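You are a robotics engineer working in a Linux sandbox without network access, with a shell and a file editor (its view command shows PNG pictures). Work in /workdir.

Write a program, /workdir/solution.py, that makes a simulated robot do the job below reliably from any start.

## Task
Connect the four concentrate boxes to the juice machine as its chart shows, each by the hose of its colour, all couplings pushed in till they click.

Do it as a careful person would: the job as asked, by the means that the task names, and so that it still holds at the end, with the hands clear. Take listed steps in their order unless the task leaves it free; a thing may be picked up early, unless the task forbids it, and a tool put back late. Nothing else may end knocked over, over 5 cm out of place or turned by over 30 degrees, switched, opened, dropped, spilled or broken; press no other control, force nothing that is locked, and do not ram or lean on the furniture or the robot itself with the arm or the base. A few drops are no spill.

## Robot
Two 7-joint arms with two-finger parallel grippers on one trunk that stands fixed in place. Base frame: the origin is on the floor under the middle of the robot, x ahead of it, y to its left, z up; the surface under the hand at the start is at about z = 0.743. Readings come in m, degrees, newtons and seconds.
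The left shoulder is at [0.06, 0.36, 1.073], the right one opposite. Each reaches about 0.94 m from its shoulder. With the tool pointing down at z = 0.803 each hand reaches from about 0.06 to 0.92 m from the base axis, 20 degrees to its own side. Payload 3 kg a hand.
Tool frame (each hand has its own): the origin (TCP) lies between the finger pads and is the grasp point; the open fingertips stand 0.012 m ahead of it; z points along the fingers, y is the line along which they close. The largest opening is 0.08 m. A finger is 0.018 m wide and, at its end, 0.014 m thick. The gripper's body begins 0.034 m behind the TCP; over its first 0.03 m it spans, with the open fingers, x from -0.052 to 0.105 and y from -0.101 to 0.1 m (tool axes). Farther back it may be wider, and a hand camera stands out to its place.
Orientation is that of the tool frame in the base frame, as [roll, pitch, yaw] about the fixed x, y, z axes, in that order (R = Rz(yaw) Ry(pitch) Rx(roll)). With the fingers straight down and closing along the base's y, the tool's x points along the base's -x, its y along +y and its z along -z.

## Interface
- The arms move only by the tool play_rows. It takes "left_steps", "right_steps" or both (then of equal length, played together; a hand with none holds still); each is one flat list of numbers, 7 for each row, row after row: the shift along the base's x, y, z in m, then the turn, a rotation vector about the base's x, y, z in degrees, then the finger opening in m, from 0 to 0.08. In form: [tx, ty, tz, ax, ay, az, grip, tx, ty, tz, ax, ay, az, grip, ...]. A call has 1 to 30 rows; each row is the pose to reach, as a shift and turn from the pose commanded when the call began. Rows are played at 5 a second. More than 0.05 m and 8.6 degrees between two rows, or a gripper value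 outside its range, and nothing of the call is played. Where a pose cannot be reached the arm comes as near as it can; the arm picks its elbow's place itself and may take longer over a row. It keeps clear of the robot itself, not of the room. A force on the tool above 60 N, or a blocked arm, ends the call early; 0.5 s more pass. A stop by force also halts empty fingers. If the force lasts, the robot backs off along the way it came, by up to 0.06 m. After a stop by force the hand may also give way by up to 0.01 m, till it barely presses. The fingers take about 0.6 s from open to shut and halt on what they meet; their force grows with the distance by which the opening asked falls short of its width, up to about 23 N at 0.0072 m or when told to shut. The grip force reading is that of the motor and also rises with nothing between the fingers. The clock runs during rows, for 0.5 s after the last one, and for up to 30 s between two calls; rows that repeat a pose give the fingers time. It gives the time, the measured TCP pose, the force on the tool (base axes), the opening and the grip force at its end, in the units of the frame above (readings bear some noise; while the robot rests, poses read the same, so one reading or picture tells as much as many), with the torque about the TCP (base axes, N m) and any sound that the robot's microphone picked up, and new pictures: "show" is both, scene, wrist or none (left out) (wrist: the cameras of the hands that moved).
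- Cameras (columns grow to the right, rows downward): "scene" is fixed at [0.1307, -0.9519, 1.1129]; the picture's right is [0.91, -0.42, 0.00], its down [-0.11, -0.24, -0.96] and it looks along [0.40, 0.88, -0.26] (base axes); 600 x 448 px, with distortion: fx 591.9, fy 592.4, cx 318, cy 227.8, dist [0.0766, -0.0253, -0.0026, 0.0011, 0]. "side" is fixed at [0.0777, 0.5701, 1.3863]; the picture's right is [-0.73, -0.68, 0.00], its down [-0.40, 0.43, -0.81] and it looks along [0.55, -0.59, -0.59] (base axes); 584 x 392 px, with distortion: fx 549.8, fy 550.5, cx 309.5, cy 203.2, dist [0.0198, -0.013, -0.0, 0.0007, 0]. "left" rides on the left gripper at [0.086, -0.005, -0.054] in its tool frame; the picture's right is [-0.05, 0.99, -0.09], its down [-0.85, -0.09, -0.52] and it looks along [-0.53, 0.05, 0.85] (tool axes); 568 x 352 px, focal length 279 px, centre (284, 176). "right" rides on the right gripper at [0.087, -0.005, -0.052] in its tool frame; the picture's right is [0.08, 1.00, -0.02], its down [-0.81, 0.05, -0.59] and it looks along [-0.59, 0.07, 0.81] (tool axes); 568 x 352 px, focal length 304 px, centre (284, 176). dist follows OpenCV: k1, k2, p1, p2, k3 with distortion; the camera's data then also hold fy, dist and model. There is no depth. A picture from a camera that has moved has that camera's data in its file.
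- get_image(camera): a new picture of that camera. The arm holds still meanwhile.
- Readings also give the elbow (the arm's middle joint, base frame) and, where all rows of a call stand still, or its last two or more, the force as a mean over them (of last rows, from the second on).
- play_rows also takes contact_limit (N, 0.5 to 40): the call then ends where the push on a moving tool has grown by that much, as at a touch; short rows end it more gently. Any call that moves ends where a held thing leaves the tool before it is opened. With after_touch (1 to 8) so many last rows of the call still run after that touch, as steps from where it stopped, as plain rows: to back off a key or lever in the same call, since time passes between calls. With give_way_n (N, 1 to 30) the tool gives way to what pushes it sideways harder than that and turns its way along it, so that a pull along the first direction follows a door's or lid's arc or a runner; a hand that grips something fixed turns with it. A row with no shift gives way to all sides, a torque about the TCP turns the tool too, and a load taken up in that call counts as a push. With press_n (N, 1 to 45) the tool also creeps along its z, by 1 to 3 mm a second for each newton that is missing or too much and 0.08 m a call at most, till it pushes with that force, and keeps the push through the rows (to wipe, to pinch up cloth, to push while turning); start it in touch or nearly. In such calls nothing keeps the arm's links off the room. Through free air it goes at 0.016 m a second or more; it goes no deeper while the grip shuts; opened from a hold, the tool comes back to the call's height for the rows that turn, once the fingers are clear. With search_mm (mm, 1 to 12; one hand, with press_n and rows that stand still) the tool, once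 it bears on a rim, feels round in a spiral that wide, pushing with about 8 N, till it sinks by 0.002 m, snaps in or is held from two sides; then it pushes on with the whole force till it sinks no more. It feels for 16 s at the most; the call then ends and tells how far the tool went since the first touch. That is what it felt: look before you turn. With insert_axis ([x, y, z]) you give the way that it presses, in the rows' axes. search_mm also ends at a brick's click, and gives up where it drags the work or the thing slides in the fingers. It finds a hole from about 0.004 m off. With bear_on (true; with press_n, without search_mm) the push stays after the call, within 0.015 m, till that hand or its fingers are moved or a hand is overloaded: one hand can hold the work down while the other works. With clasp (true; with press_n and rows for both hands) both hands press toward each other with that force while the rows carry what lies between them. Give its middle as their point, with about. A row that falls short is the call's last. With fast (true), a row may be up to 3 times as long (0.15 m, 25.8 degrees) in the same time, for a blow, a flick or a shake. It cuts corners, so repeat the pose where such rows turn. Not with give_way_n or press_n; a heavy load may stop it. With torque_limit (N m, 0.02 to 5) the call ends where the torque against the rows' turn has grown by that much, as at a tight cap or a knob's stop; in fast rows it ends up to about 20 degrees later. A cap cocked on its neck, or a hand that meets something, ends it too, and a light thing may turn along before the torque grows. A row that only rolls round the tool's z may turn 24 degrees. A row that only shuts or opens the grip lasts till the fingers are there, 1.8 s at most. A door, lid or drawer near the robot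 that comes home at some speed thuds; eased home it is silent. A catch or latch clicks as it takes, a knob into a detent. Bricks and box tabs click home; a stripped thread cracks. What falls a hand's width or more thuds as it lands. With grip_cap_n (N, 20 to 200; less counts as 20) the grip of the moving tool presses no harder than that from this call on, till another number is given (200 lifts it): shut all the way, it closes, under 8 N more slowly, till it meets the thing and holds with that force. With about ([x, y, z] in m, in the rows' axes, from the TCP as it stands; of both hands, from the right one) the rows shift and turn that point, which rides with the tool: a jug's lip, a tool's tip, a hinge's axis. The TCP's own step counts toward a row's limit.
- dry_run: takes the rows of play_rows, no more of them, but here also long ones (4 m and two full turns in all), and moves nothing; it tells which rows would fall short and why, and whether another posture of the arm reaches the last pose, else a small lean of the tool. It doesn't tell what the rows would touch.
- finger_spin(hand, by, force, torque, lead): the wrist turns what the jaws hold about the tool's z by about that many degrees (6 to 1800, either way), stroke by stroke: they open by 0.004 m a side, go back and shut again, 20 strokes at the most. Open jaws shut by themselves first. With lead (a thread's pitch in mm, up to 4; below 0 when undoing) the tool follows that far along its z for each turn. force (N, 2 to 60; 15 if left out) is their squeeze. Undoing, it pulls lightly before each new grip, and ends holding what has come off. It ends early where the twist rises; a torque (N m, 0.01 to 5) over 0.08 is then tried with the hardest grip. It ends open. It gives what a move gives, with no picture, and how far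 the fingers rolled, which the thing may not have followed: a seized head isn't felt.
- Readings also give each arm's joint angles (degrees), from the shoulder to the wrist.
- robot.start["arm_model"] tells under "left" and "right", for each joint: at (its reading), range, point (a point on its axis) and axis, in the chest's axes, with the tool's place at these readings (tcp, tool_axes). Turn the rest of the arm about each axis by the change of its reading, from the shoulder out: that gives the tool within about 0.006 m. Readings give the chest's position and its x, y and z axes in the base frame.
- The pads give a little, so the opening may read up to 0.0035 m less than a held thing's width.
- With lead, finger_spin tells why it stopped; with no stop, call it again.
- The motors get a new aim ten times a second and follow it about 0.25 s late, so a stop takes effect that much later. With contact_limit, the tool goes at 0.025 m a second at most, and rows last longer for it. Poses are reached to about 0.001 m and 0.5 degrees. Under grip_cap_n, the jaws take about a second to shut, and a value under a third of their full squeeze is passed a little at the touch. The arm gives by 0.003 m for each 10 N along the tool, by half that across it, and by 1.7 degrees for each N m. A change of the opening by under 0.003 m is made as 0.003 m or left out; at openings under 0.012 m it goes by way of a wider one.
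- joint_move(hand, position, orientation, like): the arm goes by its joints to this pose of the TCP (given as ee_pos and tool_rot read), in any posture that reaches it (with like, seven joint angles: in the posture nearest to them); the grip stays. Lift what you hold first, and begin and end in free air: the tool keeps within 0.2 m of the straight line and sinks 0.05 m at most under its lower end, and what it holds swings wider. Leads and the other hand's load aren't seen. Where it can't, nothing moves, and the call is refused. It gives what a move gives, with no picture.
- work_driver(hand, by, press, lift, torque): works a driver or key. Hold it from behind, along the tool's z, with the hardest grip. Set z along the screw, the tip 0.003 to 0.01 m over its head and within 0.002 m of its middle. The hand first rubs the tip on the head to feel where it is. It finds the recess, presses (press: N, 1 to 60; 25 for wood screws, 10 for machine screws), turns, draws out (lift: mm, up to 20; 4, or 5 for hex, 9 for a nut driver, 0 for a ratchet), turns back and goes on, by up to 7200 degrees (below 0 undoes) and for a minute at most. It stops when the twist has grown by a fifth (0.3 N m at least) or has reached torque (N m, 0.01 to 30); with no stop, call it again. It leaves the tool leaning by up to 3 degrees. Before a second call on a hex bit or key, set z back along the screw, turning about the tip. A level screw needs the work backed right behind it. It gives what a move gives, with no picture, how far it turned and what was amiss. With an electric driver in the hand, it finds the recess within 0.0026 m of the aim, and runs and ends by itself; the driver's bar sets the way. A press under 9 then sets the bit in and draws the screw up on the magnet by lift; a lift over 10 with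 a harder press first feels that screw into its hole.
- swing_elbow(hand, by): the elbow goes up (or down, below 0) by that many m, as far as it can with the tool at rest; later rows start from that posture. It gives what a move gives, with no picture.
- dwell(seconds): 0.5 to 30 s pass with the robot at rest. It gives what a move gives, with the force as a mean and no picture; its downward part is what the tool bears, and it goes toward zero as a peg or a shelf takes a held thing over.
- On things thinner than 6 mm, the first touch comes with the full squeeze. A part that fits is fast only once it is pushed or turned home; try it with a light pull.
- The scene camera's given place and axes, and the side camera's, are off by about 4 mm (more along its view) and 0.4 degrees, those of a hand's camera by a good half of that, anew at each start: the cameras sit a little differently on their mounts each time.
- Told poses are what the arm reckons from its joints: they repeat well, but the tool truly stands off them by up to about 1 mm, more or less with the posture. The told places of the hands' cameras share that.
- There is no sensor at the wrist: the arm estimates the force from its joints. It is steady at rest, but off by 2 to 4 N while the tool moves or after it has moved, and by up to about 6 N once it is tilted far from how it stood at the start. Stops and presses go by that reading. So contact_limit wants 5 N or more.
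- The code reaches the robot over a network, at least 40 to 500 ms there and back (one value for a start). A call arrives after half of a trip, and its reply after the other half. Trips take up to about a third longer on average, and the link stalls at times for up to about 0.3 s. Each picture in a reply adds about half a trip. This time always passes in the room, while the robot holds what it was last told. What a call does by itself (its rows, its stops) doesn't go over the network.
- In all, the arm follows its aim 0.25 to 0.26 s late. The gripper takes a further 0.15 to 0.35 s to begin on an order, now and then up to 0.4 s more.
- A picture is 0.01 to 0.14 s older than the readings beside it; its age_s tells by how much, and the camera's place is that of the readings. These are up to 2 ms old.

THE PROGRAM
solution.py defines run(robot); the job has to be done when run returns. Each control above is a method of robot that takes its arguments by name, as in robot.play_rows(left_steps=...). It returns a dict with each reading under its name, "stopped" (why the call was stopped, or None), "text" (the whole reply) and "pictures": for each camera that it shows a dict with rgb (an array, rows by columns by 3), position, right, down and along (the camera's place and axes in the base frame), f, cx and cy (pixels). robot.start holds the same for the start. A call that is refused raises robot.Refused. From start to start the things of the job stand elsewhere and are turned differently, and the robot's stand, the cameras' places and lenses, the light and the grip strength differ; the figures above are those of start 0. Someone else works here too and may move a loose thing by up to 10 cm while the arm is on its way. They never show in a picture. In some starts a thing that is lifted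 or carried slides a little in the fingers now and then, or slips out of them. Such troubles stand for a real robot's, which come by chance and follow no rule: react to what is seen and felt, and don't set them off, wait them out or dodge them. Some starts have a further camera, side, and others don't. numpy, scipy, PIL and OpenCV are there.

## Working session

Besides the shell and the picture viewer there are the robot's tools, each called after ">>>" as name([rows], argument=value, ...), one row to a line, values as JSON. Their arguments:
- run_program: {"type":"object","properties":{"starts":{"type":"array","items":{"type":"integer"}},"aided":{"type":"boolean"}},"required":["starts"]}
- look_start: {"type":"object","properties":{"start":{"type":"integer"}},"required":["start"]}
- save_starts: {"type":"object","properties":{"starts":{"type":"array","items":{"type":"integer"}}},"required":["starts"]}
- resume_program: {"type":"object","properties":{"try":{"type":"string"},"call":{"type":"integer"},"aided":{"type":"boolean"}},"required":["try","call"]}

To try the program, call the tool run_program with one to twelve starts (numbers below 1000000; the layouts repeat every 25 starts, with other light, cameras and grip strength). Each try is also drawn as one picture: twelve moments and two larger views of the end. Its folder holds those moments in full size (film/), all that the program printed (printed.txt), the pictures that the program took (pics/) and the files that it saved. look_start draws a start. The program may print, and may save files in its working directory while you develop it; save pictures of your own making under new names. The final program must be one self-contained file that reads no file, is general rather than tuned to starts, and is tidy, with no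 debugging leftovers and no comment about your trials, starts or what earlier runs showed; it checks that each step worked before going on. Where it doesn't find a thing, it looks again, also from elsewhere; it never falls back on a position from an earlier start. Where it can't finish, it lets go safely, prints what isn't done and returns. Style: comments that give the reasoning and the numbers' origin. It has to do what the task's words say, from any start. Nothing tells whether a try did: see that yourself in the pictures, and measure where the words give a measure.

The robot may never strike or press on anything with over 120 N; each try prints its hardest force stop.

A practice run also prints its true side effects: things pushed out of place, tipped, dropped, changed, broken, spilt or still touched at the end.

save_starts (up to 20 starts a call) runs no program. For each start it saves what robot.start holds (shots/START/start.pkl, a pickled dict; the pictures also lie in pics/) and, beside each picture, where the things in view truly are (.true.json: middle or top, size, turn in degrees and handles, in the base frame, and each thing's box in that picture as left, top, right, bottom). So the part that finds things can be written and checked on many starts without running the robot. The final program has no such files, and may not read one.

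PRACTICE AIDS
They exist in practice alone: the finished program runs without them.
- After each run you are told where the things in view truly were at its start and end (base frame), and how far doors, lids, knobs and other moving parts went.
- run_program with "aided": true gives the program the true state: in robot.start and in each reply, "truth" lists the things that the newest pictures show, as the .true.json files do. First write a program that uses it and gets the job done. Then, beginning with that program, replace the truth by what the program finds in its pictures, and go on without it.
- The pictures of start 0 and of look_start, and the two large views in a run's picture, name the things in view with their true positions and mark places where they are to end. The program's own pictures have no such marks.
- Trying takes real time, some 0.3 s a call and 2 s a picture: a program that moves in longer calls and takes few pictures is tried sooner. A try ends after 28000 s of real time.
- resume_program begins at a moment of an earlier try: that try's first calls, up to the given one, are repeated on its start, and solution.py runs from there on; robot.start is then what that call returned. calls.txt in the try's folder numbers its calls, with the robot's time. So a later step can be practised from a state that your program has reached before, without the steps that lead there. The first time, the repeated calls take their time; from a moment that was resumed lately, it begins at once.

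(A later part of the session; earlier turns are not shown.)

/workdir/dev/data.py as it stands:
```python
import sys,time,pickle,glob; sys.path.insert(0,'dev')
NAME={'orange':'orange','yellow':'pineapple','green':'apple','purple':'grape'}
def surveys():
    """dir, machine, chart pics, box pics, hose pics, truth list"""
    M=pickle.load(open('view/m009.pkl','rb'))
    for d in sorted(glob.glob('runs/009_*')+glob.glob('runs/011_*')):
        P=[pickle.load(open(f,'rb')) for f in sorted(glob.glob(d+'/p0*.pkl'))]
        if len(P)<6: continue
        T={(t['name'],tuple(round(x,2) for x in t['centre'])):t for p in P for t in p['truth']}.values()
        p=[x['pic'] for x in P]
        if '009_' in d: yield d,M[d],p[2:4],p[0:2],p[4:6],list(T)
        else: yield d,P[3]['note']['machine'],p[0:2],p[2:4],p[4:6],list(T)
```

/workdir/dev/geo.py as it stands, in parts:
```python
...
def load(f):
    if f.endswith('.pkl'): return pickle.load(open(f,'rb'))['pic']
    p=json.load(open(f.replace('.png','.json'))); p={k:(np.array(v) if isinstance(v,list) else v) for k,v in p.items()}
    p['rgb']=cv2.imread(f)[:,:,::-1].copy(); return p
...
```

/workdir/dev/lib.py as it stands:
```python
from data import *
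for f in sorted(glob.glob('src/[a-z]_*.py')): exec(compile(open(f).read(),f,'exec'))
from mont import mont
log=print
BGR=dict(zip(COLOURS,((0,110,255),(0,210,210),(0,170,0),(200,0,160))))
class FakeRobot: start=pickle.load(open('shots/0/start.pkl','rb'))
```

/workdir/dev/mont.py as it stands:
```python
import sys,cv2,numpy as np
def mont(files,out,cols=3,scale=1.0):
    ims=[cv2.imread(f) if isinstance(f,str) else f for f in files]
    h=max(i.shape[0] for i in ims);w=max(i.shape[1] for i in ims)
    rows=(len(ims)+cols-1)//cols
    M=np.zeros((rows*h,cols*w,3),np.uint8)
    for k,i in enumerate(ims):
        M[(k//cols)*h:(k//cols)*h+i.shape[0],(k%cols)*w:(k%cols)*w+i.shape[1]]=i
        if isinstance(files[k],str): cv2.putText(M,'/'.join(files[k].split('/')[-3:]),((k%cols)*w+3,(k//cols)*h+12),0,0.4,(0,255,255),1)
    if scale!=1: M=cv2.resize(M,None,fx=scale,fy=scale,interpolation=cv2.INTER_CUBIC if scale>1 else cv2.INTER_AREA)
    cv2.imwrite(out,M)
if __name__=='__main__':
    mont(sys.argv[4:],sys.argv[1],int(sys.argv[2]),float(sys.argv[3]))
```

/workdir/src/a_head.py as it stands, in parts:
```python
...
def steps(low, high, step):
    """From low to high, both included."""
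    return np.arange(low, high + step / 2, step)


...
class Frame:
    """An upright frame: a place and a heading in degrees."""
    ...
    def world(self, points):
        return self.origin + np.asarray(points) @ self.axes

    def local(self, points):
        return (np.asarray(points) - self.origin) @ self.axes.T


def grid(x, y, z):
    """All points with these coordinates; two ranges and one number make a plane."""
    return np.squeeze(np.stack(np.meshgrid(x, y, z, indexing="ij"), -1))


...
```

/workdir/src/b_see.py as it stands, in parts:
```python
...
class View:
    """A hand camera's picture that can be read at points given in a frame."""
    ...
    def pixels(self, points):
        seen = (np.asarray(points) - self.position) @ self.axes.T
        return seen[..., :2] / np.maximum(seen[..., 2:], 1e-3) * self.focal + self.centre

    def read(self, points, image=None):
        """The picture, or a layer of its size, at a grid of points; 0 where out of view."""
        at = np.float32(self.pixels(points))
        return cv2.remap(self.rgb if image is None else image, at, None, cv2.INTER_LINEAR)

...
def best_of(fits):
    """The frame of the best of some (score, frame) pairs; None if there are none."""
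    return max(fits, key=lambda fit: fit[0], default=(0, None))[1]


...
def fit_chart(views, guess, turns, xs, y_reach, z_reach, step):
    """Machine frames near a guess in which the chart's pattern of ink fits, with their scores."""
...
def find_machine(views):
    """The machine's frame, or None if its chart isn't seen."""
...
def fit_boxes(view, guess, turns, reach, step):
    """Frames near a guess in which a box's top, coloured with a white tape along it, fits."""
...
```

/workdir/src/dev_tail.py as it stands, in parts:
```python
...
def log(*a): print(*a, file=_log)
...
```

```bash
cd /workdir && cat > dev/odd.sh <<'EOF'
#!/bin/bash
# first few unusual calls of each try
for d in runs/$1*; do echo "== $d $(grep -m1 machine $d/log.txt | sed 's/.*array(//;s/np.float64//')"; grep -E 'MISS|passed its|blocked|thud|out of reach|clear of' $d/log.txt | sed -E "s/F \[[^]]*\] //; s/hand out of reach, approached as far as the arm can: //; s/\(1 is at the shoulder\)//" | cut -c1-${3:-230} | head -${2:-3}; done
EOF
chmod +x dev/odd.sh; dev/odd.sh 012 5 210; grep -E '^(boxes|plan)' runs/012_start219/log.txt | cut -c1-200 | head -16;  grep -E '^(boxes|plan)' runs/012_start315/log.txt | cut -c1-200 | head -16
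```

```text
== runs/012_start202 [ 0.6999, -0.2264,  0.7365]), heading=(-7.0))
  c29 t66.7 r [-0.0598 -0.27    0.1542] -5 45 0 gap 0.0 MISS 0.054   ['right row 6 (row 6: joint 6 at its end ; short by 0.016 m and 0.0 degrees)']
  c30 t67.6 r [-0.0582 -0.2704  0.1493] -5 44 0 gap 0.0 MISS 0.077 {'contact_limit': 26}  ['right row 1 (row 1: joint 6 at its end ; short by 0.023 m and 0.0 degrees)']
  c42 t94.2 r [-0.0594 -0.2698  0.1554] -5 45 -0 gap 0.0 MISS 0.055   ['right row 6 (row 6: joint 6 at its end ; short by 0.017 m and 0.0 degrees)']
  c43 t95.2 r [-0.0573 -0.2698  0.1492] -5 44 0 gap 0.0 MISS 0.077 {'contact_limit': 26}  ['right row 1 (row 1: joint 6 at its end ; short by 0.022 m and 0.0 degrees)']
  c50 t109.3 r [-0.0599 -0.2703  0.1552] -5 45 -0 gap 0.0 MISS 0.055   ['right row 6 (row 6: joint 6 at its end ; short by 0.017 m and 0.0 degrees)']
== runs/012_start206 [ 0.724, -0.005,  0.743]), heading=(0.5))
  c30 t70.8 r [-0.0255 -0.448   0.0988] -11 45 -0 gap 0.0  {'contact_limit': 26} the force on the tool changed by as much as was asked; the c ['right row 4 (row 4: joint 1, 6 at its end ; short by 0.006 m and 2
  c56 t134.2 r [-0.0151 -0.2661  0.1003] -2 45 0 gap 0.0  {'contact_limit': 26} the force on the tool passed its limit at 60 N (the readings ['stops so far: 1, the hardest at 60 N']
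  c95 t225.0 r [-0.0149 -0.2679  0.1008] -0 45 -0 gap 0.0  {'contact_limit': 26} the force on the tool passed its limit at 60 N (the readings ['stops so far: 2, the hardest at 60 N']
  c108 t255.4 r [-0.0151 -0.2679  0.0996] -0 45 0 gap 0.0039  {'contact_limit': 26} the force on the tool passed its limit at 60 N (the readings ['stops so far: 3, the hardest at 60 N']
== runs/012_start208 [0.722 , 0.0201, 0.74  ]), heading=(2.0))
  c12 t29.5 l [0.0482 0.3924 0.1762] 48 24 0 gap 0.0  {'contact_limit': 26} the force on the tool passed its limit at 70 N (the readings ['stops so far: 1, the hardest at 70 N']
  c90 t227.6 l [-0.0127  0.3811  0.0986] 0 45 -0 gap 0.0006  {'contact_limit': 26} the force on the tool passed its limit at 60 N (the readings ['stops so far: 2, the hardest at 70 N']
  c95 t241.4 r [ 0.108  -0.498   0.1001] 70 44 0 gap 0.0 MISS 0.009 {'contact_limit': 26}  ['stops so far: 2, the hardest at 70 N']
  c96 t243.2 r [ 0.1065 -0.4984  0.0994] 70 45 0 gap 0.0 MISS 0.007   ['stops so far: 2, the hardest at 70 N']
  c110 t279.1 r [-0.1467 -0.2055  0.2542] 2 25 0 gap 0.0 MISS 0.005   ['stops so far: 2, the hardest at 70 N']
== runs/012_start216 [ 0.7988, -0.1275,  0.748 ]), heading=(-5.0))
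  c114 t257.2 l [-0.0219  0.4371  0.0997] -0 45 0 gap 0.0  {'contact_limit': 26} the force on the tool passed its limit at 60 N (the readings ['stops so far: 1, the hardest at 60 N']
== runs/012_start219 [ 0.7416, -0.0607,  0.745 ]), heading=(-4.5))
  c38 t87.7 l [0.0906 0.5138 0.0989] -61 45 -0 gap 0.0 MISS 0.009 {'contact_limit': 26}  
  c39 t88.6 l [0.0896 0.5109 0.0995] -62 45 -0 gap 0.0 MISS 0.010   
  c43 t100.2 r [-0.0262 -0.4575  0.1019] -11 44 -1 gap 0.0 MISS 0.045 {'contact_limit': 26}  ['right row 4 (row 4: joint 1, 6 at its end ; short by 0.008 m and 2.0 degree']
== runs/012_start224 [ 0.7061, -0.0666,  0.733 ]), heading=(2.0))
  c30 t69.7 r [-0.0068 -0.487   0.1796] -2 25 0 gap 0.0017  {'contact_limit': 26} the force on the tool passed its limit at 60 N (the readings ['stops so far: 1, the hardest at 60 N']
  c42 t94.1 r [-0.0772 -0.2746  0.1321] -10 45 -0 gap 0.0 MISS 0.032   ['right row 7 (row 7: joint 6 at its end ; short by 0.013 m and 0.0 degrees)', 'stops so far: 1, the hardest at 60 N']
  c43 t94.8 r [-0.0749 -0.2751  0.1268] -10 45 -0 gap 0.0 MISS 0.089 {'contact_limit': 26}  ['right row 1 (row 1: joint 6 at its end ; short by 0.029 m and 0.0 degrees)', 'stops so far: 1, the hardest at 60 N']
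  c44 t95.6 r [-0.0792 -0.2738  0.1285] -10 45 -0 gap 0.0 MISS 0.004   ['right row 1 (row 1: joint 6 at its end ; short by 0.003 m and 0.0 degrees)', 'stops so far: 1, the hardest at 60 N']
  c56 t121.7 r [-0.0083 -0.3168  0.1783] 1 25 0 gap 0.002  {'contact_limit': 26} the force on the tool passed its limit at 60 N (the readings ['stops so far: 2, the hardest at 60 N']
== runs/012_start305 [ 0.7421, -0.1184,  0.7465]), heading=(-2.0))
  c17 t33.7 r [-0.012  -0.3554  0.1777] -41 25 -1 gap 0.0003  {'contact_limit': 26} the force on the tool passed its limit at 60 N (the readings ['stops so far: 1, the hardest at 60 N']
  c57 t122.3 r [-0.0267 -0.337   0.1742] 5 24 -0 gap 0.0 MISS 0.005   ['stops so far: 1, the hardest at 60 N']
  c58 t123.9 r [-0.1464 -0.337   0.2524] 6 25 -1 gap 0.0 MISS 0.004   ['stops so far: 1, the hardest at 60 N']
  c77 t162.6 l [-0.0137  0.397   0.1006] 0 45 -0 gap 0.0099  {'contact_limit': 26} the force on the tool passed its limit at 60 N (the readings ['stops so far: 2, the hardest at 60 N']
== runs/012_start315 [ 0.7882, -0.0282,  0.748 ]), heading=(3.5))
  c43 t98.7 r [ 0.0309 -0.4681  0.1007] 58 45 -0 gap 0.0 MISS 0.011 {'contact_limit': 26}  
  c44 t99.5 r [ 0.0296 -0.4662  0.1005] 58 45 -0 gap 0.0 MISS 0.009   
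  c52 t118.1 l [-0.0138  0.3072  0.1791] 1 25 0 gap 0.0 MISS 0.005   
  c56 t128.5 r [ 0.0302 -0.4671  0.1003] 56 44 0 gap 0.0 MISS 0.011 {'contact_limit': 26}  
  c57 t129.2 r [ 0.0282 -0.4658  0.1   ] 57 45 -0 gap 0.0 MISS 0.008   
boxes 0.91 h87 0.052 0.443 46 | 0.92 h135 0.031 0.247 -16 | 0.95 h334 0.066 -0.278 0 | 0.93 h105 0.032 -0.447 -30
plan ['orange left t45 n14 > 0.071 0.403 27', 'green left t25 n15 > 0.084 0.233 -2', 'orange left t45 n18 > 0.085 0.445 1']
plan ['yellow right t45 n14 > 0.048 -0.406 -13', 'yellow right t25 n11 > 0.085 -0.416 -2', 'purple right t45 n4 > 0.080 -0.278 2']
boxes 0.91 h87 0.063 0.435 35 | 0.92 h135 0.031 0.246 -16 | 0.95 h334 0.066 -0.279 0 | 0.93 h105 0.042 -0.440 -21
plan ['orange left t45 n10 > 0.071 0.394 30', 'green left t25 n15 > 0.084 0.232 -2', 'orange left t25 n18 > 0.085 0.440 1']
plan ['yellow right t45 n8 > 0.052 -0.410 -15', 'yellow right t25 n13 > 0.087 -0.428 -0', 'purple right t45 n4 > 0.080 -0.279 2']
boxes 0.91 h87 0.062 0.431 35 | 0.92 h135 0.031 0.247 -16 | 0.95 h334 0.067 -0.279 0 | 0.93 h105 0.047 -0.433 -18
plan ['orange left t45 n6 > 0.071 0.416 28', 'orange left t25 n17 > 0.085 0.459 1', 'green left t25 n15 > 0.084 0.233 -2']
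plan ['yellow right t45 n15 > 0.087 -0.456 -1', 'purple right t45 n4 > 0.081 -0.279 2']
boxes 0.92 h86 0.064 0.422 26 | 0.92 h135 0.031 0.246 -16 | 0.95 h334 0.067 -0.278 0 | 0.91 h105 0.067 -0.443 -9
plan ['green left t25 n15 > 0.084 0.232 -2', 'orange left t45 n18 > 0.085 0.462 1']
plan ['yellow right t45 n8 > 0.088 -0.453 -1', 'purple right t45 n4 > 0.081 -0.278 2']
boxes 0.92 h86 0.064 0.421 26 | 0.90 h138 0.058 0.228 -7 | 0.95 h334 0.067 -0.278 0 | 0.91 h105 0.082 -0.454 4
plan ['orange left t45 n18 > 0.085 0.461 1', 'green left t25 n7 > 0.083 0.226 -1']
plan ['purple right t45 n4 > 0.081 -0.278 2']
boxes 0.90 h84 0.075 0.453 5 | 0.90 h138 0.059 0.229 -7 | 0.95 h334 0.079 -0.278 1 | 0.90 h105 0.082 -0.454 4
boxes 0.94 h83 0.060 0.391 11 | 0.94 h134 0.062 0.250 18 | 0.95 h329 0.047 -0.223 9 | 0.93 h103 0.055 -0.450 -25
plan ['orange left t45 n9 > 0.085 0.402 2', 'green left t45 n13 > 0.086 0.276 2']
plan ['yellow right t45 n18 > 0.072 -0.385 -45', 'yellow right t25 n28 > 0.087 -0.456 -2', 'purple right t45 n9 > 0.081 -0.220 2']
boxes 0.92 h83 0.071 0.395 5 | 0.94 h134 0.062 0.250 18 | 0.95 h329 0.048 -0.223 9 | 0.93 h103 0.056 -0.445 -28
plan ['orange left t45 n5 > 0.087 0.398 2', 'green left t45 n13 > 0.086 0.276 2']
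plan ['yellow right t45 n11 > 0.070 -0.400 -32', 'yellow right t25 n20 > 0.087 -0.448 -2', 'purple right t45 n9 > 0.082 -0.220 2']
boxes 0.92 h83 0.073 0.397 2 | 0.95 h134 0.062 0.249 18 | 0.95 h329 0.048 -0.223 9 | 0.93 h102 0.063 -0.427 -29
plan ['orange left t45 n3 > 0.083 0.397 1', 'green left t45 n13 > 0.085 0.276 2']
plan ['yellow right t45 n7 > 0.070 -0.400 -32', 'yellow right t25 n19 > 0.084 -0.449 -1', 'purple right t45 n9 > 0.082 -0.220 2']
boxes 0.93 h83 0.076 0.400 0 | 0.94 h134 0.062 0.250 18 | 0.95 h329 0.048 -0.223 9 | 0.92 h102 0.062 -0.412 -33
plan ['green left t25 n13 > 0.084 0.275 1', 'orange left t45 n2 > 0.080 0.400 1']
plan ['yellow right t45 n4 > 0.070 -0.400 -33', 'yellow right t25 n20 > 0.084 -0.449 -2', 'purple right t45 n9 > 0.082 -0.220 2']
boxes 0.92 h83 0.076 0.399 0 | 0.95 h134 0.076 0.277 -1 | 0.95 h329 0.048 -0.223 9 | 0.93 h102 0.062 -0.412 -33
plan ['green left t25 n2 > 0.080 0.277 -0', 'orange left t45 n2 > 0.081 0.399 -1']
plan ['yellow right t45 n4 > 0.070 -0.400 -33', 'yellow right t25 n20 > 0.084 -0.449 -2', 'purple right t45 n9 > 0.082 -0.220 2']
boxes 0.93 h83 0.076 0.400 0 | 0.95 h134 0.076 0.278 -1 | 0.95 h329 0.047 -0.223 9 | 0.92 h102 0.061 -0.413 -33
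```

```bash
cd /workdir && f(){ grep -E 'contact_limit|^boxes' runs/012_start$1/log.txt | sed -E "s/\{'contact_limit': 26\}//; s/the force on the tool //; s/by as much as was asked; the c//; s/\['stops so.*//; s/0\.[0-9]+ h[0-9]+ //g" | cut -c1-170 | head -$2; }; f 315 16; echo; f 206 24; echo; f 208 6; echo; f 305 6; sed -n '12p;56p' runs/012_start206/calls.txt | cut -c1-700
```

```text
boxes 0.060 0.391 11 | 0.062 0.250 18 | 0.047 -0.223 9 | 0.055 -0.450 -25
  c12 t25.4 l [-0.0205  0.423   0.1006] 5 45 -0 F [-1.7, 1.6, 2.0] gap 0.0   changed  
  c17 t38.6 r [-0.0062 -0.4869  0.1016] 61 45 -1 F [-0.1, 1.8, 0.2] gap 0.0   changed  
boxes 0.071 0.395 5 | 0.062 0.250 18 | 0.048 -0.223 9 | 0.056 -0.445 -28
  c25 t54.5 l [-0.0159  0.4071  0.0995] 4 45 0 F [-1.9, 2.0, 0.3] gap 0.0   changed  
  c30 t68.4 r [ 0.0339 -0.4855  0.0995] 61 44 -0 F [0.0, 2.5, 0.5] gap 0.0   changed  
boxes 0.073 0.397 2 | 0.062 0.249 18 | 0.048 -0.223 9 | 0.063 -0.427 -29
  c38 t85.3 l [-0.012   0.4115  0.0989] 1 45 -0 F [-1.7, 3.6, 2.3] gap 0.0   changed  
  c43 t98.7 r [ 0.0309 -0.4681  0.1007] 58 45 -0 F [-7.0, -11.5, 0.3] gap 0.0 MISS 0.011   
boxes 0.076 0.400 0 | 0.062 0.250 18 | 0.048 -0.223 9 | 0.062 -0.412 -33
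  c51 t117.3 l [-0.0102  0.3076  0.1764] 0 24 0 F [-18.1, 2.8, 2.0] gap 0.0   changed  
  c56 t128.5 r [ 0.0302 -0.4671  0.1003] 56 44 0 F [-10.7, -11.0, 1.7] gap 0.0 MISS 0.011   
boxes 0.076 0.399 0 | 0.076 0.277 -1 | 0.048 -0.223 9 | 0.062 -0.412 -33
  c64 t142.3 l [-0.0124  0.2438  0.1772] -1 24 -0 F [-1.9, 1.3, 0.6] gap 0.0101   passed its limit at 60 N (the readings 
  c69 t153.9 r [ 0.0297 -0.4666  0.1005] 57 45 -0 F [-11.7, -13.6, 0.2] gap 0.0 MISS 0.011   
boxes 0.076 0.400 0 | 0.076 0.278 -1 | 0.047 -0.223 9 | 0.061 -0.413 -33

boxes 0.039 0.473 60 | 0.029 0.272 25 | 0.012 -0.245 -10 | 0.047 -0.455 -32
  c12 t28.6 l [0.0678 0.541  0.1005] -46 45 -0 F [-4.5, 2.3, 1.6] gap 0.0    
  c17 t42.3 r [ 0.1015 -0.5051  0.0997] 73 45 -0 F [0.1, -5.2, 0.1] gap 0.0    
boxes 0.077 0.451 43 | 0.029 0.272 25 | 0.011 -0.244 -10 | 0.058 -0.424 -17
  c25 t60.2 l [-0.0182  0.5127  0.1784] 13 25 -0 F [-0.4, -1.2, 2.0] gap 0.0    
  c30 t70.8 r [-0.0255 -0.448   0.0988] -11 45 -0 F [-2.4, -1.9, -1.2] gap 0.0   changed  ['right hand out of reach, approached as far as the arm can: row 4 (row 4: joint
boxes 0.096 0.481 26 | 0.029 0.272 25 | 0.012 -0.244 -10 | 0.065 -0.434 -6
  c38 t91.1 l [0.0928 0.5596 0.1011] -66 45 1 F [-3.1, 1.0, 3.6] gap 0.0   changed  
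  c43 t104.1 r [-0.0172 -0.4649  0.0991] -3 45 -0 F [-8.7, -2.0, 3.0] gap 0.0   changed  
boxes 0.096 0.481 26 | 0.029 0.272 25 | 0.011 -0.244 -10 | 0.069 -0.436 -1
  c51 t120.2 l [0.0932 0.5596 0.1002] -66 45 0 F [-2.9, 2.5, 4.3] gap 0.0   changed  
  c56 t134.2 r [-0.0151 -0.2661  0.1003] -2 45 0 F [-4.9, -2.2, 1.5] gap 0.0   passed its limit at 60 N (the readings 
boxes 0.097 0.481 26 | 0.029 0.271 25 | 0.069 -0.251 -1 | 0.069 -0.436 0
  c64 t151.9 l [0.0928 0.5596 0.1004] -65 45 -0 F [-3.2, 2.2, 3.0] gap 0.0   changed  
  c69 t163.7 r [-0.0151 -0.2694  0.1006] 0 45 -0 F [-8.0, -2.1, -0.9] gap 0.0   changed  
boxes 0.097 0.482 26 | 0.029 0.272 25 | 0.069 -0.251 -1 | 0.069 -0.436 0
  c77 t181.4 l [0.0926 0.5599 0.1006] -65 45 0 F [-1.3, 1.3, 0.3] gap 0.0   changed  
  c82 t194.6 r [-0.015  -0.2691  0.0999] 1 45 -1 F [-2.3, -2.2, -0.6] gap 0.0   changed  
boxes 0.096 0.481 26 | 0.029 0.272 25 | 0.069 -0.251 -1 | 0.069 -0.436 0
  c90 t212.7 l [0.0921 0.5593 0.1004] -66 45 0 F [-7.4, 4.2, 3.0] gap 0.0   changed  
  c95 t225.0 r [-0.0149 -0.2679  0.1008] -0 45 -0 F [-1.6, -2.0, -0.7] gap 0.0   passed its limit at 60 N (the readings 
boxes 0.096 0.481 26 | 0.029 0.272 25 | 0.069 -0.251 -1 | 0.069 -0.436 0
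  c103 t243.2 l [0.0926 0.5596 0.1005] -66 45 0 F [-2.6, 3.5, 4.8] gap 0.0   changed  
  c108 t255.4 r [-0.0151 -0.2679  0.0996] -0 45 0 F [-2.6, -2.0, -1.0] gap 0.0039   passed its limit at 60 N (the readings 

boxes 0.014 0.418 -56 | 0.047 0.212 3 | 0.030 -0.227 7 | -0.003 -0.453 -77
  c12 t29.5 l [0.0482 0.3924 0.1762] 48 24 0 F [-3.1, -0.3, 2.4] gap 0.0   passed its limit at 70 N (the readings 
  c17 t46.1 r [ 0.0701 -0.5106  0.0986] 48 45 0 F [0.2, 0.9, 2.4] gap 0.0   changed  
boxes 0.064 0.461 -45 | 0.047 0.212 3 | 0.030 -0.227 7 | 0.073 -0.421 -43
  c25 t66.0 l [-0.0025  0.5106  0.1006] -40 45 1 F [-0.1, 0.6, 2.1] gap 0.0   changed  
  c30 t79.4 r [ 0.0719 -0.5109  0.1001] 51 45 -1 F [-0.6, -3.2, 4.0] gap 0.0   changed  

boxes 0.033 0.384 26 | -0.001 0.222 -5 | 0.044 -0.240 2 | 0.013 -0.422 51
  c12 t23.6 l [-0.0551  0.3854  0.1787] 23 25 0 F [0.0, 0.1, 1.9] gap 0.0   changed  
  c17 t33.7 r [-0.012  -0.3554  0.1777] -41 25 -1 F [-2.7, 4.4, -2.1] gap 0.0003   passed its limit at 60 N (the readings 
boxes 0.043 0.389 22 | -0.002 0.222 -5 | 0.043 -0.240 2 | 0.016 -0.422 49
  c25 t51.4 l [-0.0127  0.4485  0.1791] 2 25 0 F [-4.2, -1.5, 4.5] gap 0.0   changed  
  c30 t61.5 r [ 0.0335 -0.3621  0.1861] -52 25 1 F [-3.9, 4.2, -1.6] gap 0.0   changed  
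12 28.6 s play_rows
56 134.2 s play_rows
```

```bash
cd /workdir && cat > dev/t6.py <<'EOF'
from lib import *
ims=[]
for s,n in (('206',(5,6,-2)),('208',(5,6,-1))):
    F=sorted(glob.glob(f'runs/012_start{s}/p0*.pkl'))
    for i in n:
        p=pickle.load(open(F[i-1 if i>0 else i],'rb')); v=View(p['pic'],Frame(*p['note']['machine']))
        im=cv2.cvtColor(np.uint8(255*(np.asarray(p['pic']['rgb'])/255)**.6),cv2.COLOR_RGB2BGR).copy()
        for y in(.4,.45,.5,.55,-.4,-.45,-.5,-.55): cv2.circle(im,tuple(np.int32(v.pixels([.165,y,0]))),2,(0,0,255),-1)
        ims.append(im[::-1,::-1])
mont(ims,'view/b.png',3,1)
EOF
python dev/t6.py
```

```text
(no output)
```

View /workdir/view/b.png

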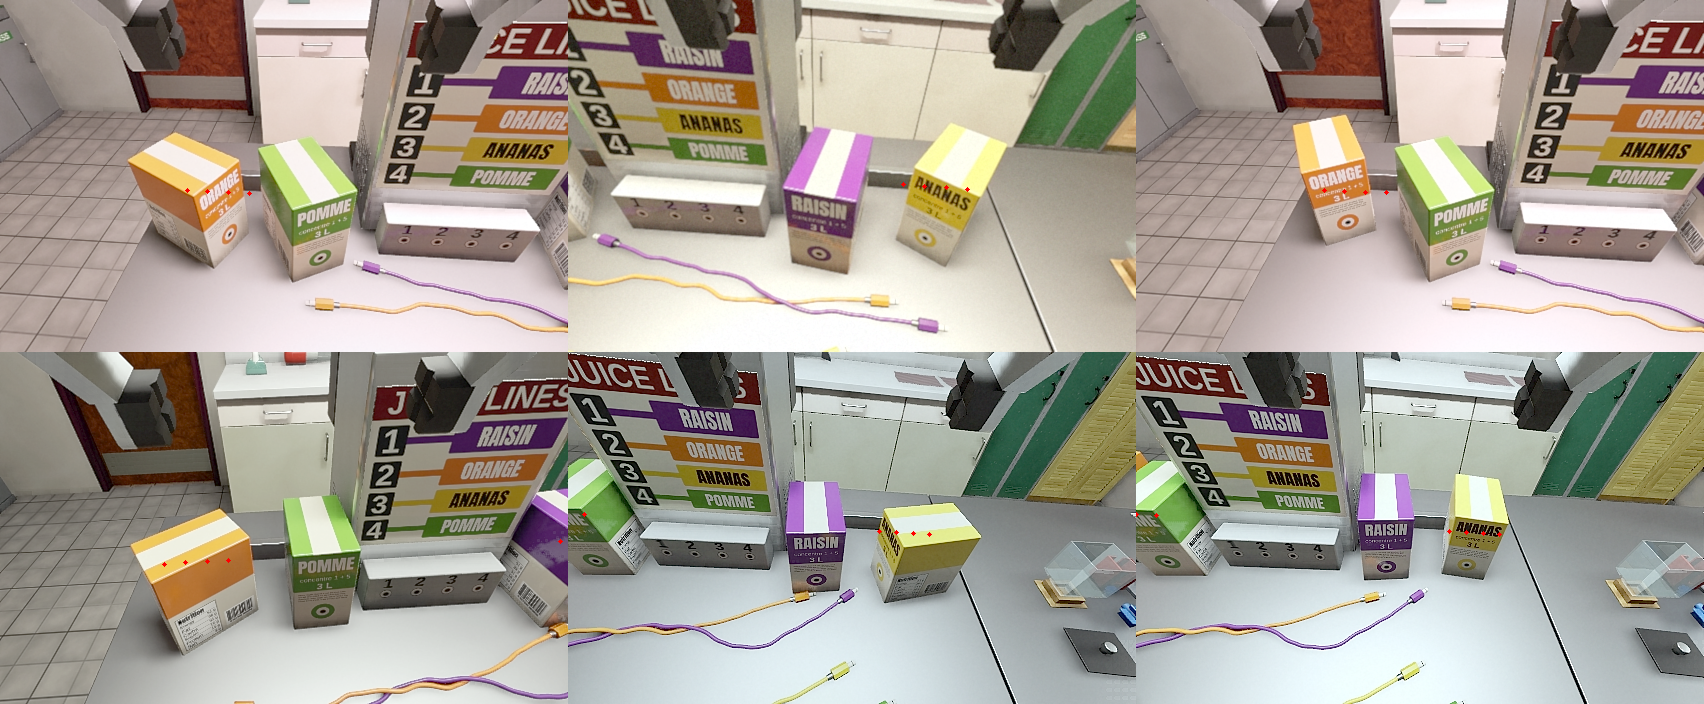

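```bash
cd /workdir && cat > dev/t6.py <<'EOF'
from lib import *
import json
ims=[]
for d,m,*_ in list(surveys())[:18]:
    j=json.load(open(d+'/pics/000_scene.json')); im=cv2.imread(d+'/pics/000_scene.png'); m=Frame(*m)
    R=np.array([j['right'],j['down'],j['along']]); K=np.array([[j['f'],0,j['cx']],[0,j.get('fy',j['f']),j['cy']],[0,0,1]])
    P=np.array([m.world([.165,y,0]) for y in(-.4,-.45,-.5,-.6)])
    px=cv2.projectPoints((P-j['position'])@R.T,np.zeros(3),np.zeros(3),K,np.array(j.get('dist',[0]*5),float))[0][:,0]
    c=px[1]; S=3.; A=np.array([[S,0,150-S*c[0]],[0,S,110-S*c[1]]]); im=cv2.warpAffine(np.uint8(255*(im/255)**.6),A,(300,200),flags=cv2.INTER_CUBIC)
    for p in px: cv2.circle(im,tuple(np.int32(A@[*p,1])),3,(0,0,255),-1)
    ims.append(im)
mont(ims,'view/b.png',6,1)
EOF
python dev/t6.py
```

```text
(no output)
```

View /workdir/view/b.png

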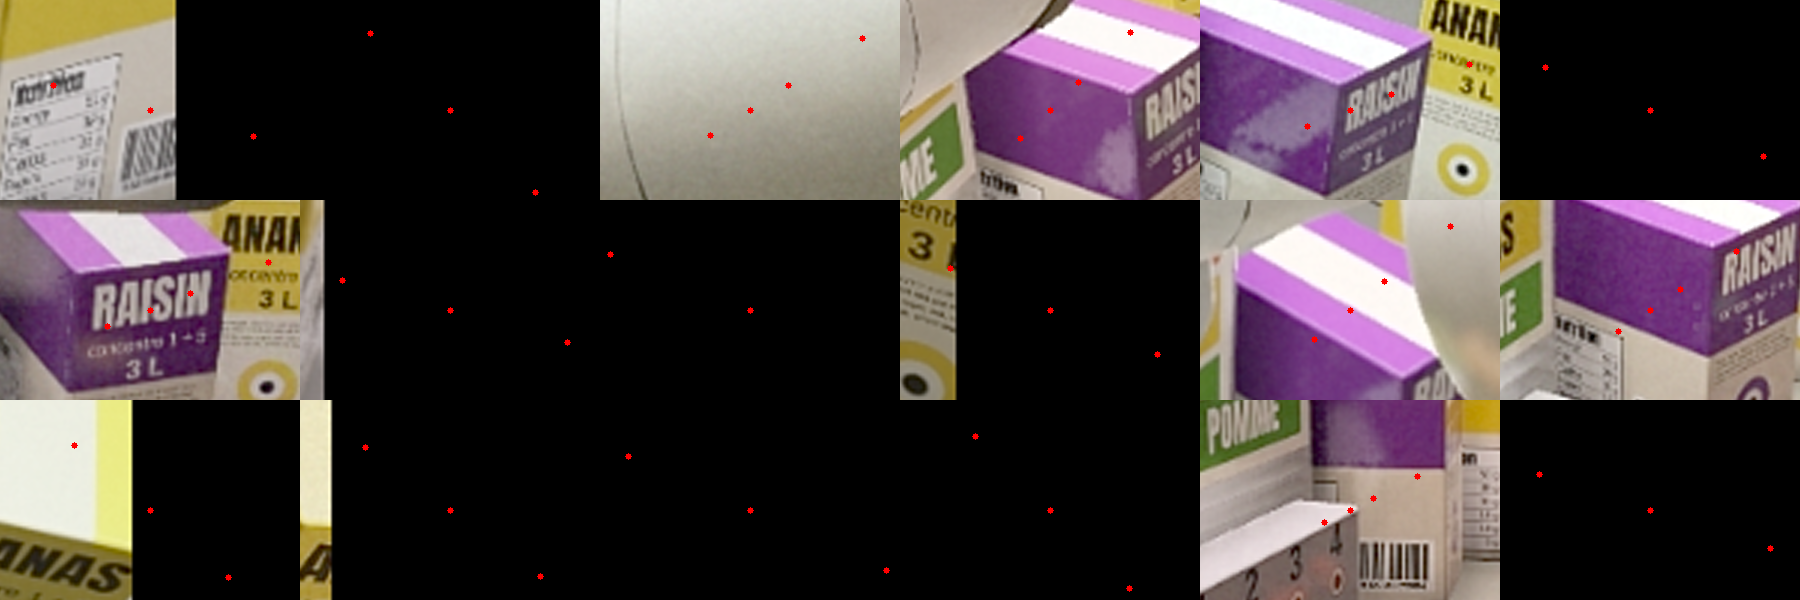

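```bash
cd /workdir && cat > dev/t6.py <<'EOF'
from lib import *
P=[pickle.load(open(f,'rb')) for f in sorted(glob.glob('runs/004_start3/p0[1-6]*.pkl'))]
m=find_machine([View(P[5].get('pic',P[5]),Frame(np.zeros(3)))]); print(m); m.origin[2]=.741
ims=[]
for f in sorted(glob.glob('runs/008_start3/p*.pkl'))[7:]:
    p=pickle.load(open(f,'rb')); v=View(p.get('pic',p),m); s=np.sign(v.position[1]); print(v.position)
    for z in (.0,.03):
        im=v.read(grid(steps(.05,.3,.001)[::-1],s*steps(.35,.62,.001),z)); im=cv2.cvtColor(np.uint8(255*(np.clip(im,0,255)/255)**.6),cv2.COLOR_RGB2BGR)
        for y in(.4,.45,.5): cv2.circle(im,(int((y-.35)*1000),135),2,(0,0,255),-1)
        ims.append(im)
mont(ims,'view/b.png',4,1)
EOF
python dev/t6.py
```

```text
Frame(origin=array([ 0.72005235, -0.09649909,  0.7445    ]), heading=np.float64(2.0))
[-0.0407259   0.54875469  0.5146    ]
[-1.18548142e-04  8.17601284e-01  4.14700000e-01]
[-0.06943963 -0.35659473  0.5095    ]
[-0.09781603 -0.71932538  0.4105    ]
```

View /workdir/view/b.png

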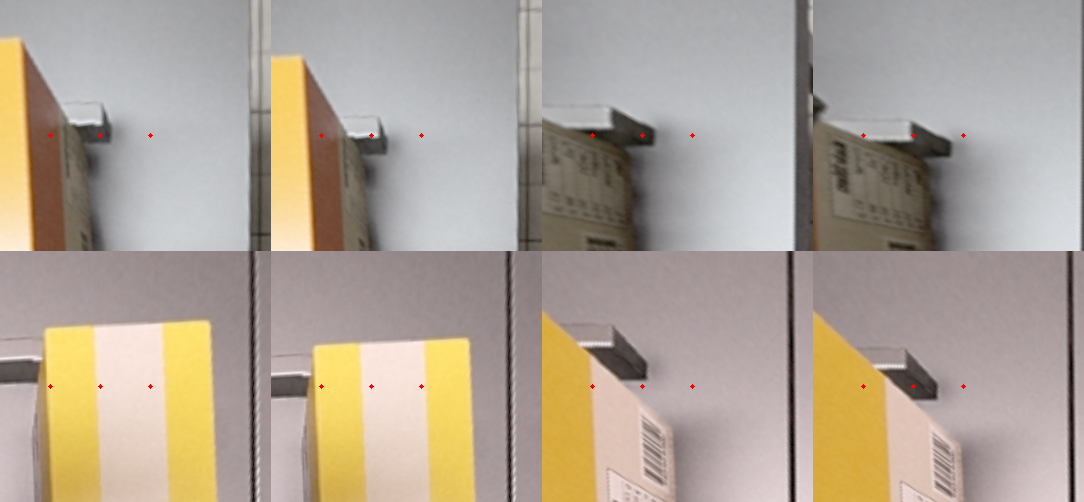

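```bash
cd /workdir && cat > dev/t6.py <<'EOF'
from lib import *
for s in ('206','219'):
    for f in sorted(glob.glob(f'runs/012_start{s}/p0*right.pkl'))[1:6]:
        p=pickle.load(open(f,'rb')); print(s,p['state']['right_joint angles'],p['state']['left_joint angles'])
for d in sorted(glob.glob('runs/012_*')):
    out=d[-3:]
    for f in sorted(glob.glob(d+'/p00[56]*.pkl')):
        p=pickle.load(open(f,'rb')); m=Frame(*p['note']['machine']); T=[t for t in p['truth'] if 'box' in t['name']]
        dz=T[0]['centre'][2]-.095-m.origin[2]
        v=View(p['pic'],m,p['note']['casts'][f.split('_')[-1][:-4]]); out+=' | dz %.0f'%(dz*1000)
        T=[Frame(m.local(t['centre'])*[1,1,0],t['yaw']+90-m.heading) for t in T if m.local(t['centre'])[1]*v.position[1]>0]
        for fix in(0,1):
            if fix:
                sc,c=max(fit_chart([v],Frame(np.zeros(3)),[0],[0],.015,.015,.001),key=lambda f:f[0]); v.position=v.position-c.origin; out+=' (%.2f %3.0f %3.0f)'%(sc,*c.origin[1:]*1000)
            for t in T:
                b=best_of(fit_boxes(v,t,steps(-4,4,1),.02,.001)); out+=' %3.0f,%3.0f,%2.0f'%(*(b.origin-t.origin)[:2]*1000,b.heading-t.heading)
    print(out)
EOF
python dev/t6.py
```

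```text
206 [6.5, -25.2, 4.6, 127.0, 3.3, 85.3, 9.7] [5.4, -26.6, 6.1, 128.1, 4.0, 84.8, 10.6]
206 [6.0, -36.8, 6.1, 136.5, 0.2, 63.6, 10.8] [4.9, -37.7, 7.5, 136.9, 1.4, 64.1, 11.7]
206 [4.1, -37.0, 7.3, 136.5, 1.9, 63.6, 9.7] [5.3, -37.6, 7.4, 137.1, 0.8, 63.8, 11.8]
206 [-0.3, -37.2, 10.9, 136.4, 4.3, 63.8, 7.5] [-42.4, -52.6, 39.0, 134.9, 34.8, 74.2, -16.2]
206 [-7.1, -38.7, 16.0, 136.7, 9.1, 63.8, 3.9] [-42.7, -53.1, 39.4, 134.8, 34.8, 74.5, -16.0]
219 [2.8, -27.3, 4.1, 128.4, 3.1, 85.7, 10.4] [11.9, -17.2, 3.4, 119.4, 2.1, 84.7, 9.9]
219 [2.3, -38.8, 5.5, 137.6, 0.3, 64.5, 11.4] [11.3, -28.4, 4.8, 130.1, -1.0, 61.5, 11.8]
219 [-3.8, -39.3, 10.0, 137.6, 4.0, 64.3, 8.4] [11.3, -28.5, 4.8, 130.2, -1.1, 61.6, 11.8]
219 [-5.9, -39.4, 11.8, 137.5, 5.3, 64.6, 7.4] [10.0, -28.5, 5.8, 130.2, -0.5, 61.5, 11.2]
219 [8.8, -38.5, 0.5, 137.7, -4.0, 64.2, 15.0] [10.0, -28.6, 5.7, 130.2, -0.3, 61.6, 11.0]Traceback (most recent call last):
  File "/workdir/dev/t6.py", line 9, in <module>
    dz=T[0]['centre'][2]-.095-m.origin[2]
       ~^^^
IndexError: list index out of range
```

```bash
cd /workdir && cat > dev/t6.py <<'EOF'
from lib import *
for d in sorted(glob.glob('runs/012_*')):
    out=d[-3:]
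    T=list({t['name']:t for f in sorted(glob.glob(d+'/p00[1-6]*.pkl')) for t in pickle.load(open(f,'rb'))['truth'] if 'box' in t['name']}.values())
    for f in sorted(glob.glob(d+'/p00[56]*.pkl')):
        p=pickle.load(open(f,'rb')); m=Frame(*p['note']['machine'])
        dz=T[0]['centre'][2]-.095-m.origin[2]
        v=View(p['pic'],m,p['note']['casts'][f.split('_')[-1][:-4]]); out+=' | dz %.0f'%(dz*1000)
        U=[Frame(m.local(t['centre'])*[1,1,0],t['yaw']+90-m.heading) for t in T if m.local(t['centre'])[1]*v.position[1]>0]
        for fix in(0,1):
            if fix:
                sc,c=max(fit_chart([v],Frame(np.zeros(3)),[0],[0],.015,.015,.001),key=lambda f:f[0]); v.position=v.position-c.origin; out+=' (%.2f %3.0f %3.0f)'%(sc,*c.origin[1:]*1000)
            for t in U:
                b=best_of(fit_boxes(v,t,steps(-4,4,1),.02,.001)); out+=' %3.0f,%3.0f,%2.0f'%(*(b.origin-t.origin)[:2]*1000,b.heading-t.heading)
    print(out)
EOF
python dev/t6.py
```

```text
Traceback (most recent call last):
  File "/workdir/dev/t6.py", line 7, in <module>
    dz=T[0]['centre'][2]-.095-m.origin[2]
       ~^^^
IndexError: list index out of range
```

```bash
cd /workdir && ls shots/2 shots/2/pics; python - <<'EOF'
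import pickle,glob
for f in sorted(glob.glob('runs/012_start202/p00[1-8]*.pkl')): print([t['name'] for t in pickle.load(open(f,'rb'))['truth']])
EOF
head -c 600 shots/2/pics/000_scene.true.json
```

```text
shots/2:
pics
start.pkl

shots/2/pics:
000_left.json
000_left.png
000_left.true.json
000_right.json
000_right.png
000_right.true.json
000_scene.json
000_scene.png
000_scene.true.json
000_side.json
000_side.png
000_side.true.json
['orange hose', 'orange coupling', 'orange coupling', 'green hose', 'green coupling', 'green coupling', 'purple hose', 'purple coupling', 'purple coupling', 'yellow hose', 'yellow coupling', 'yellow coupling']
['orange hose', 'orange coupling', 'orange coupling', 'green hose', 'green coupling', 'green coupling', 'purple hose', 'purple coupling', 'purple coupling', 'yellow hose', 'yellow coupling', 'yellow coupling']
['orange hose', 'orange coupling', 'orange coupling', 'green hose', 'green coupling', 'green coupling', 'purple hose', 'purple coupling', 'purple coupling', 'yellow hose', 'yellow coupling', 'yellow coupling']
['orange hose', 'orange coupling', 'orange coupling', 'green hose', 'green coupling', 'green coupling', 'purple hose', 'purple coupling', 'purple coupling', 'yellow hose', 'yellow coupling', 'yellow coupling']
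['orange hose', 'orange coupling', 'orange coupling', 'green hose', 'green coupling', 'green coupling', 'purple hose', 'purple coupling', 'purple coupling', 'yellow hose', 'yellow coupling', 'yellow coupling']
['orange hose', 'orange coupling', 'orange coupling', 'green hose', 'green coupling', 'green coupling', 'purple hose', 'purple coupling', 'purple coupling', 'yellow hose', 'yellow coupling', 'yellow coupling']
['orange hose', 'orange coupling', 'orange coupling', 'green hose', 'green coupling', 'green coupling', 'purple hose', 'purple coupling', 'purple coupling', 'yellow hose', 'yellow coupling', 'yellow coupling']
['orange hose', 'orange coupling', 'orange coupling', 'green hose', 'green coupling', 'green coupling', 'purple hose', 'purple coupling', 'purple coupling', 'yellow hose', 'yellow coupling', 'yellow coupling']
{"time_s": 0.0, "things": [{"name": "orange hose", "centre": [0.593, -0.114, 0.74], "corners": [[0.644, 0.136, 0.744], [0.586, -0.374, 0.744], [0.586, -0.374, 0.744], [0.644, 0.136, 0.744]], "top_z": 0.745, "box": [133, 231, 316, 371]}, {"name": "orange coupling", "centre": [0.659, 0.157, 0.744], "size": [0.018, 0.018, 0.056], "yaw": 7.0, "tilt": 90, "foot_top_z": [0.735, 0.753], "box": [90, 364, 134, 386]}, {"name": "orange coupling", "centre": [0.583, -0.4, 0.744], "size": [0.018, 0.018, 0.056], "yaw": 33.0, "tilt": 90, "foot_top_z": [0.735, 0.753], "box": [312, 222, 329, 235]}, {"name": "gr
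```

```bash
cd /workdir && cat > dev/t6.py <<'EOF'
from lib import *
TR={'202':(.735,[(.758,.029,-79),(.811,.193,-64),(.721,-.494,-102),(.728,-.643,-106)]),
'206':(.744,[(.746,.27,-64),(.753,.471,-29),(.746,-.248,-99),(.783,-.461,-122)]),
'208':(.740,[(.76,-.205,-81),(.726,.445,-144),(.767,.237,-85),(.737,-.433,-165)]),
'216':(.747,[(.8,-.354,-117),(.875,.127,-146),(.783,-.525,-139),(.808,.321,-55)]),
'219':(.747,[(.789,.185,-111),(.793,-.34,-94),(.824,.376,-48),(.745,-.507,-124)]),
'224':(.732,[(.749,-.337,-98),(.727,.14,-61),(.733,.342,-133),(.761,-.516,-130)]),
'305':(.746,[(.752,.106,-97),(.791,.267,-66),(.78,-.358,-90),(.741,-.54,-41)]),
'315':(.750,[(.853,-.245,-77),(.842,.225,-69),(.832,.367,-76),(.876,-.472,-112)])}
for d in sorted(glob.glob('runs/012_*')):
    out=d[-3:]; z,T=TR[out]
    for f in sorted(glob.glob(d+'/p00[56]*.pkl')):
        p=pickle.load(open(f,'rb')); m=Frame(*p['note']['machine'])
        dz=z-m.origin[2]
        v=View(p['pic'],m,p['note']['casts'][f.split('_')[-1][:-4]]); out+=' | dz %2.0f'%(dz*1000)
        U=[Frame(m.local([*t[:2],z])*[1,1,0],t[2]+90-m.heading) for t in T if m.local([*t[:2],z])[1]*v.position[1]>0]
        for fix in(0,1):
            if fix:
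                sc,c=max(fit_chart([v],Frame(np.zeros(3)),[0],[0],.015,.015,.001),key=lambda f:f[0]); v.position=v.position-c.origin; out+=' (%.2f %3.0f %3.0f)'%(sc,*c.origin[1:]*1000)
            for t in U:
                b=best_of(fit_boxes(v,t,steps(-4,4,1),.02,.001)); out+=' %3.0f,%3.0f,%2.0f'%(*(b.origin-t.origin)[:2]*1000,b.heading-t.heading)
    print(out)
EOF
python dev/t6.py
```

```text
202 | dz -1  -1, -1, 0   1,  1, 0 (0.88   0   3)  -5, -1,-1  -4, -1, 0 | dz -1  -7,  1, 0  -6,  4, 0 (0.88  -2  -2)  -5,  3, 0  -4,  5, 0
206 | dz  1   5, -3, 0   6, -2, 0 (0.76   3   2)   3, -5, 0   3, -6, 0 | dz  1  -8, -1, 0  -9,  1, 0 (0.79   4  -3)  -5, -4, 0  -5, -5, 0
208 | dz  0  -4, -6, 0  -6, -3, 0 (0.87   0  -1)  -3, -6, 0  -5, -4, 0 | dz  0   0, -1, 0  -2,  1, 0 (0.88  -1   5)  -5,  0, 0  -7,  4, 0
216 | dz -1  -1, -1, 0  -2, -2, 0 (0.86   0  -1)   1, -1, 0  -2, -1, 0 | dz -1  -1, -5,-1  -1, -4, 0 (0.85   2  -1)   0, -7,-1   0, -7, 0
219 | dz  2   4, -2, 0   5,  1, 0 (0.87   1   8)  -6, -3, 1  -6, -4, 0 | dz  2  -7, -4, 0  -6, -2, 0 (0.86   3  -2)  -4, -7, 0  -4, -7, 0
224 | dz -1  -9, -0, 0  -7, -4,-1 (0.81  -1  -6)  -2, -1, 0   0,  0,-1 | dz -1  -3, -4, 0  -3, -3, 0 (0.81  -3   1)  -4, -1, 0  -4,  1, 0
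305 | dz -0  -3, -2, 0  -3, -3, 0 (0.87   0   0)  -3, -2, 0  -3, -3, 0 | dz -0  -3, -2, 0  -1, -1, 0 (0.88   1   2)  -5, -3, 0  -3, -1, 0
315 | dz  2  -6,  0, 0  -8, -1, 1 (0.87   1   0)  -7, -1, 0  -8, -2, 1 | dz  2  -4, -3,-1  -5, -2, 0 (0.85  -1   2)  -6, -2,-1  -8,  0, 0
```

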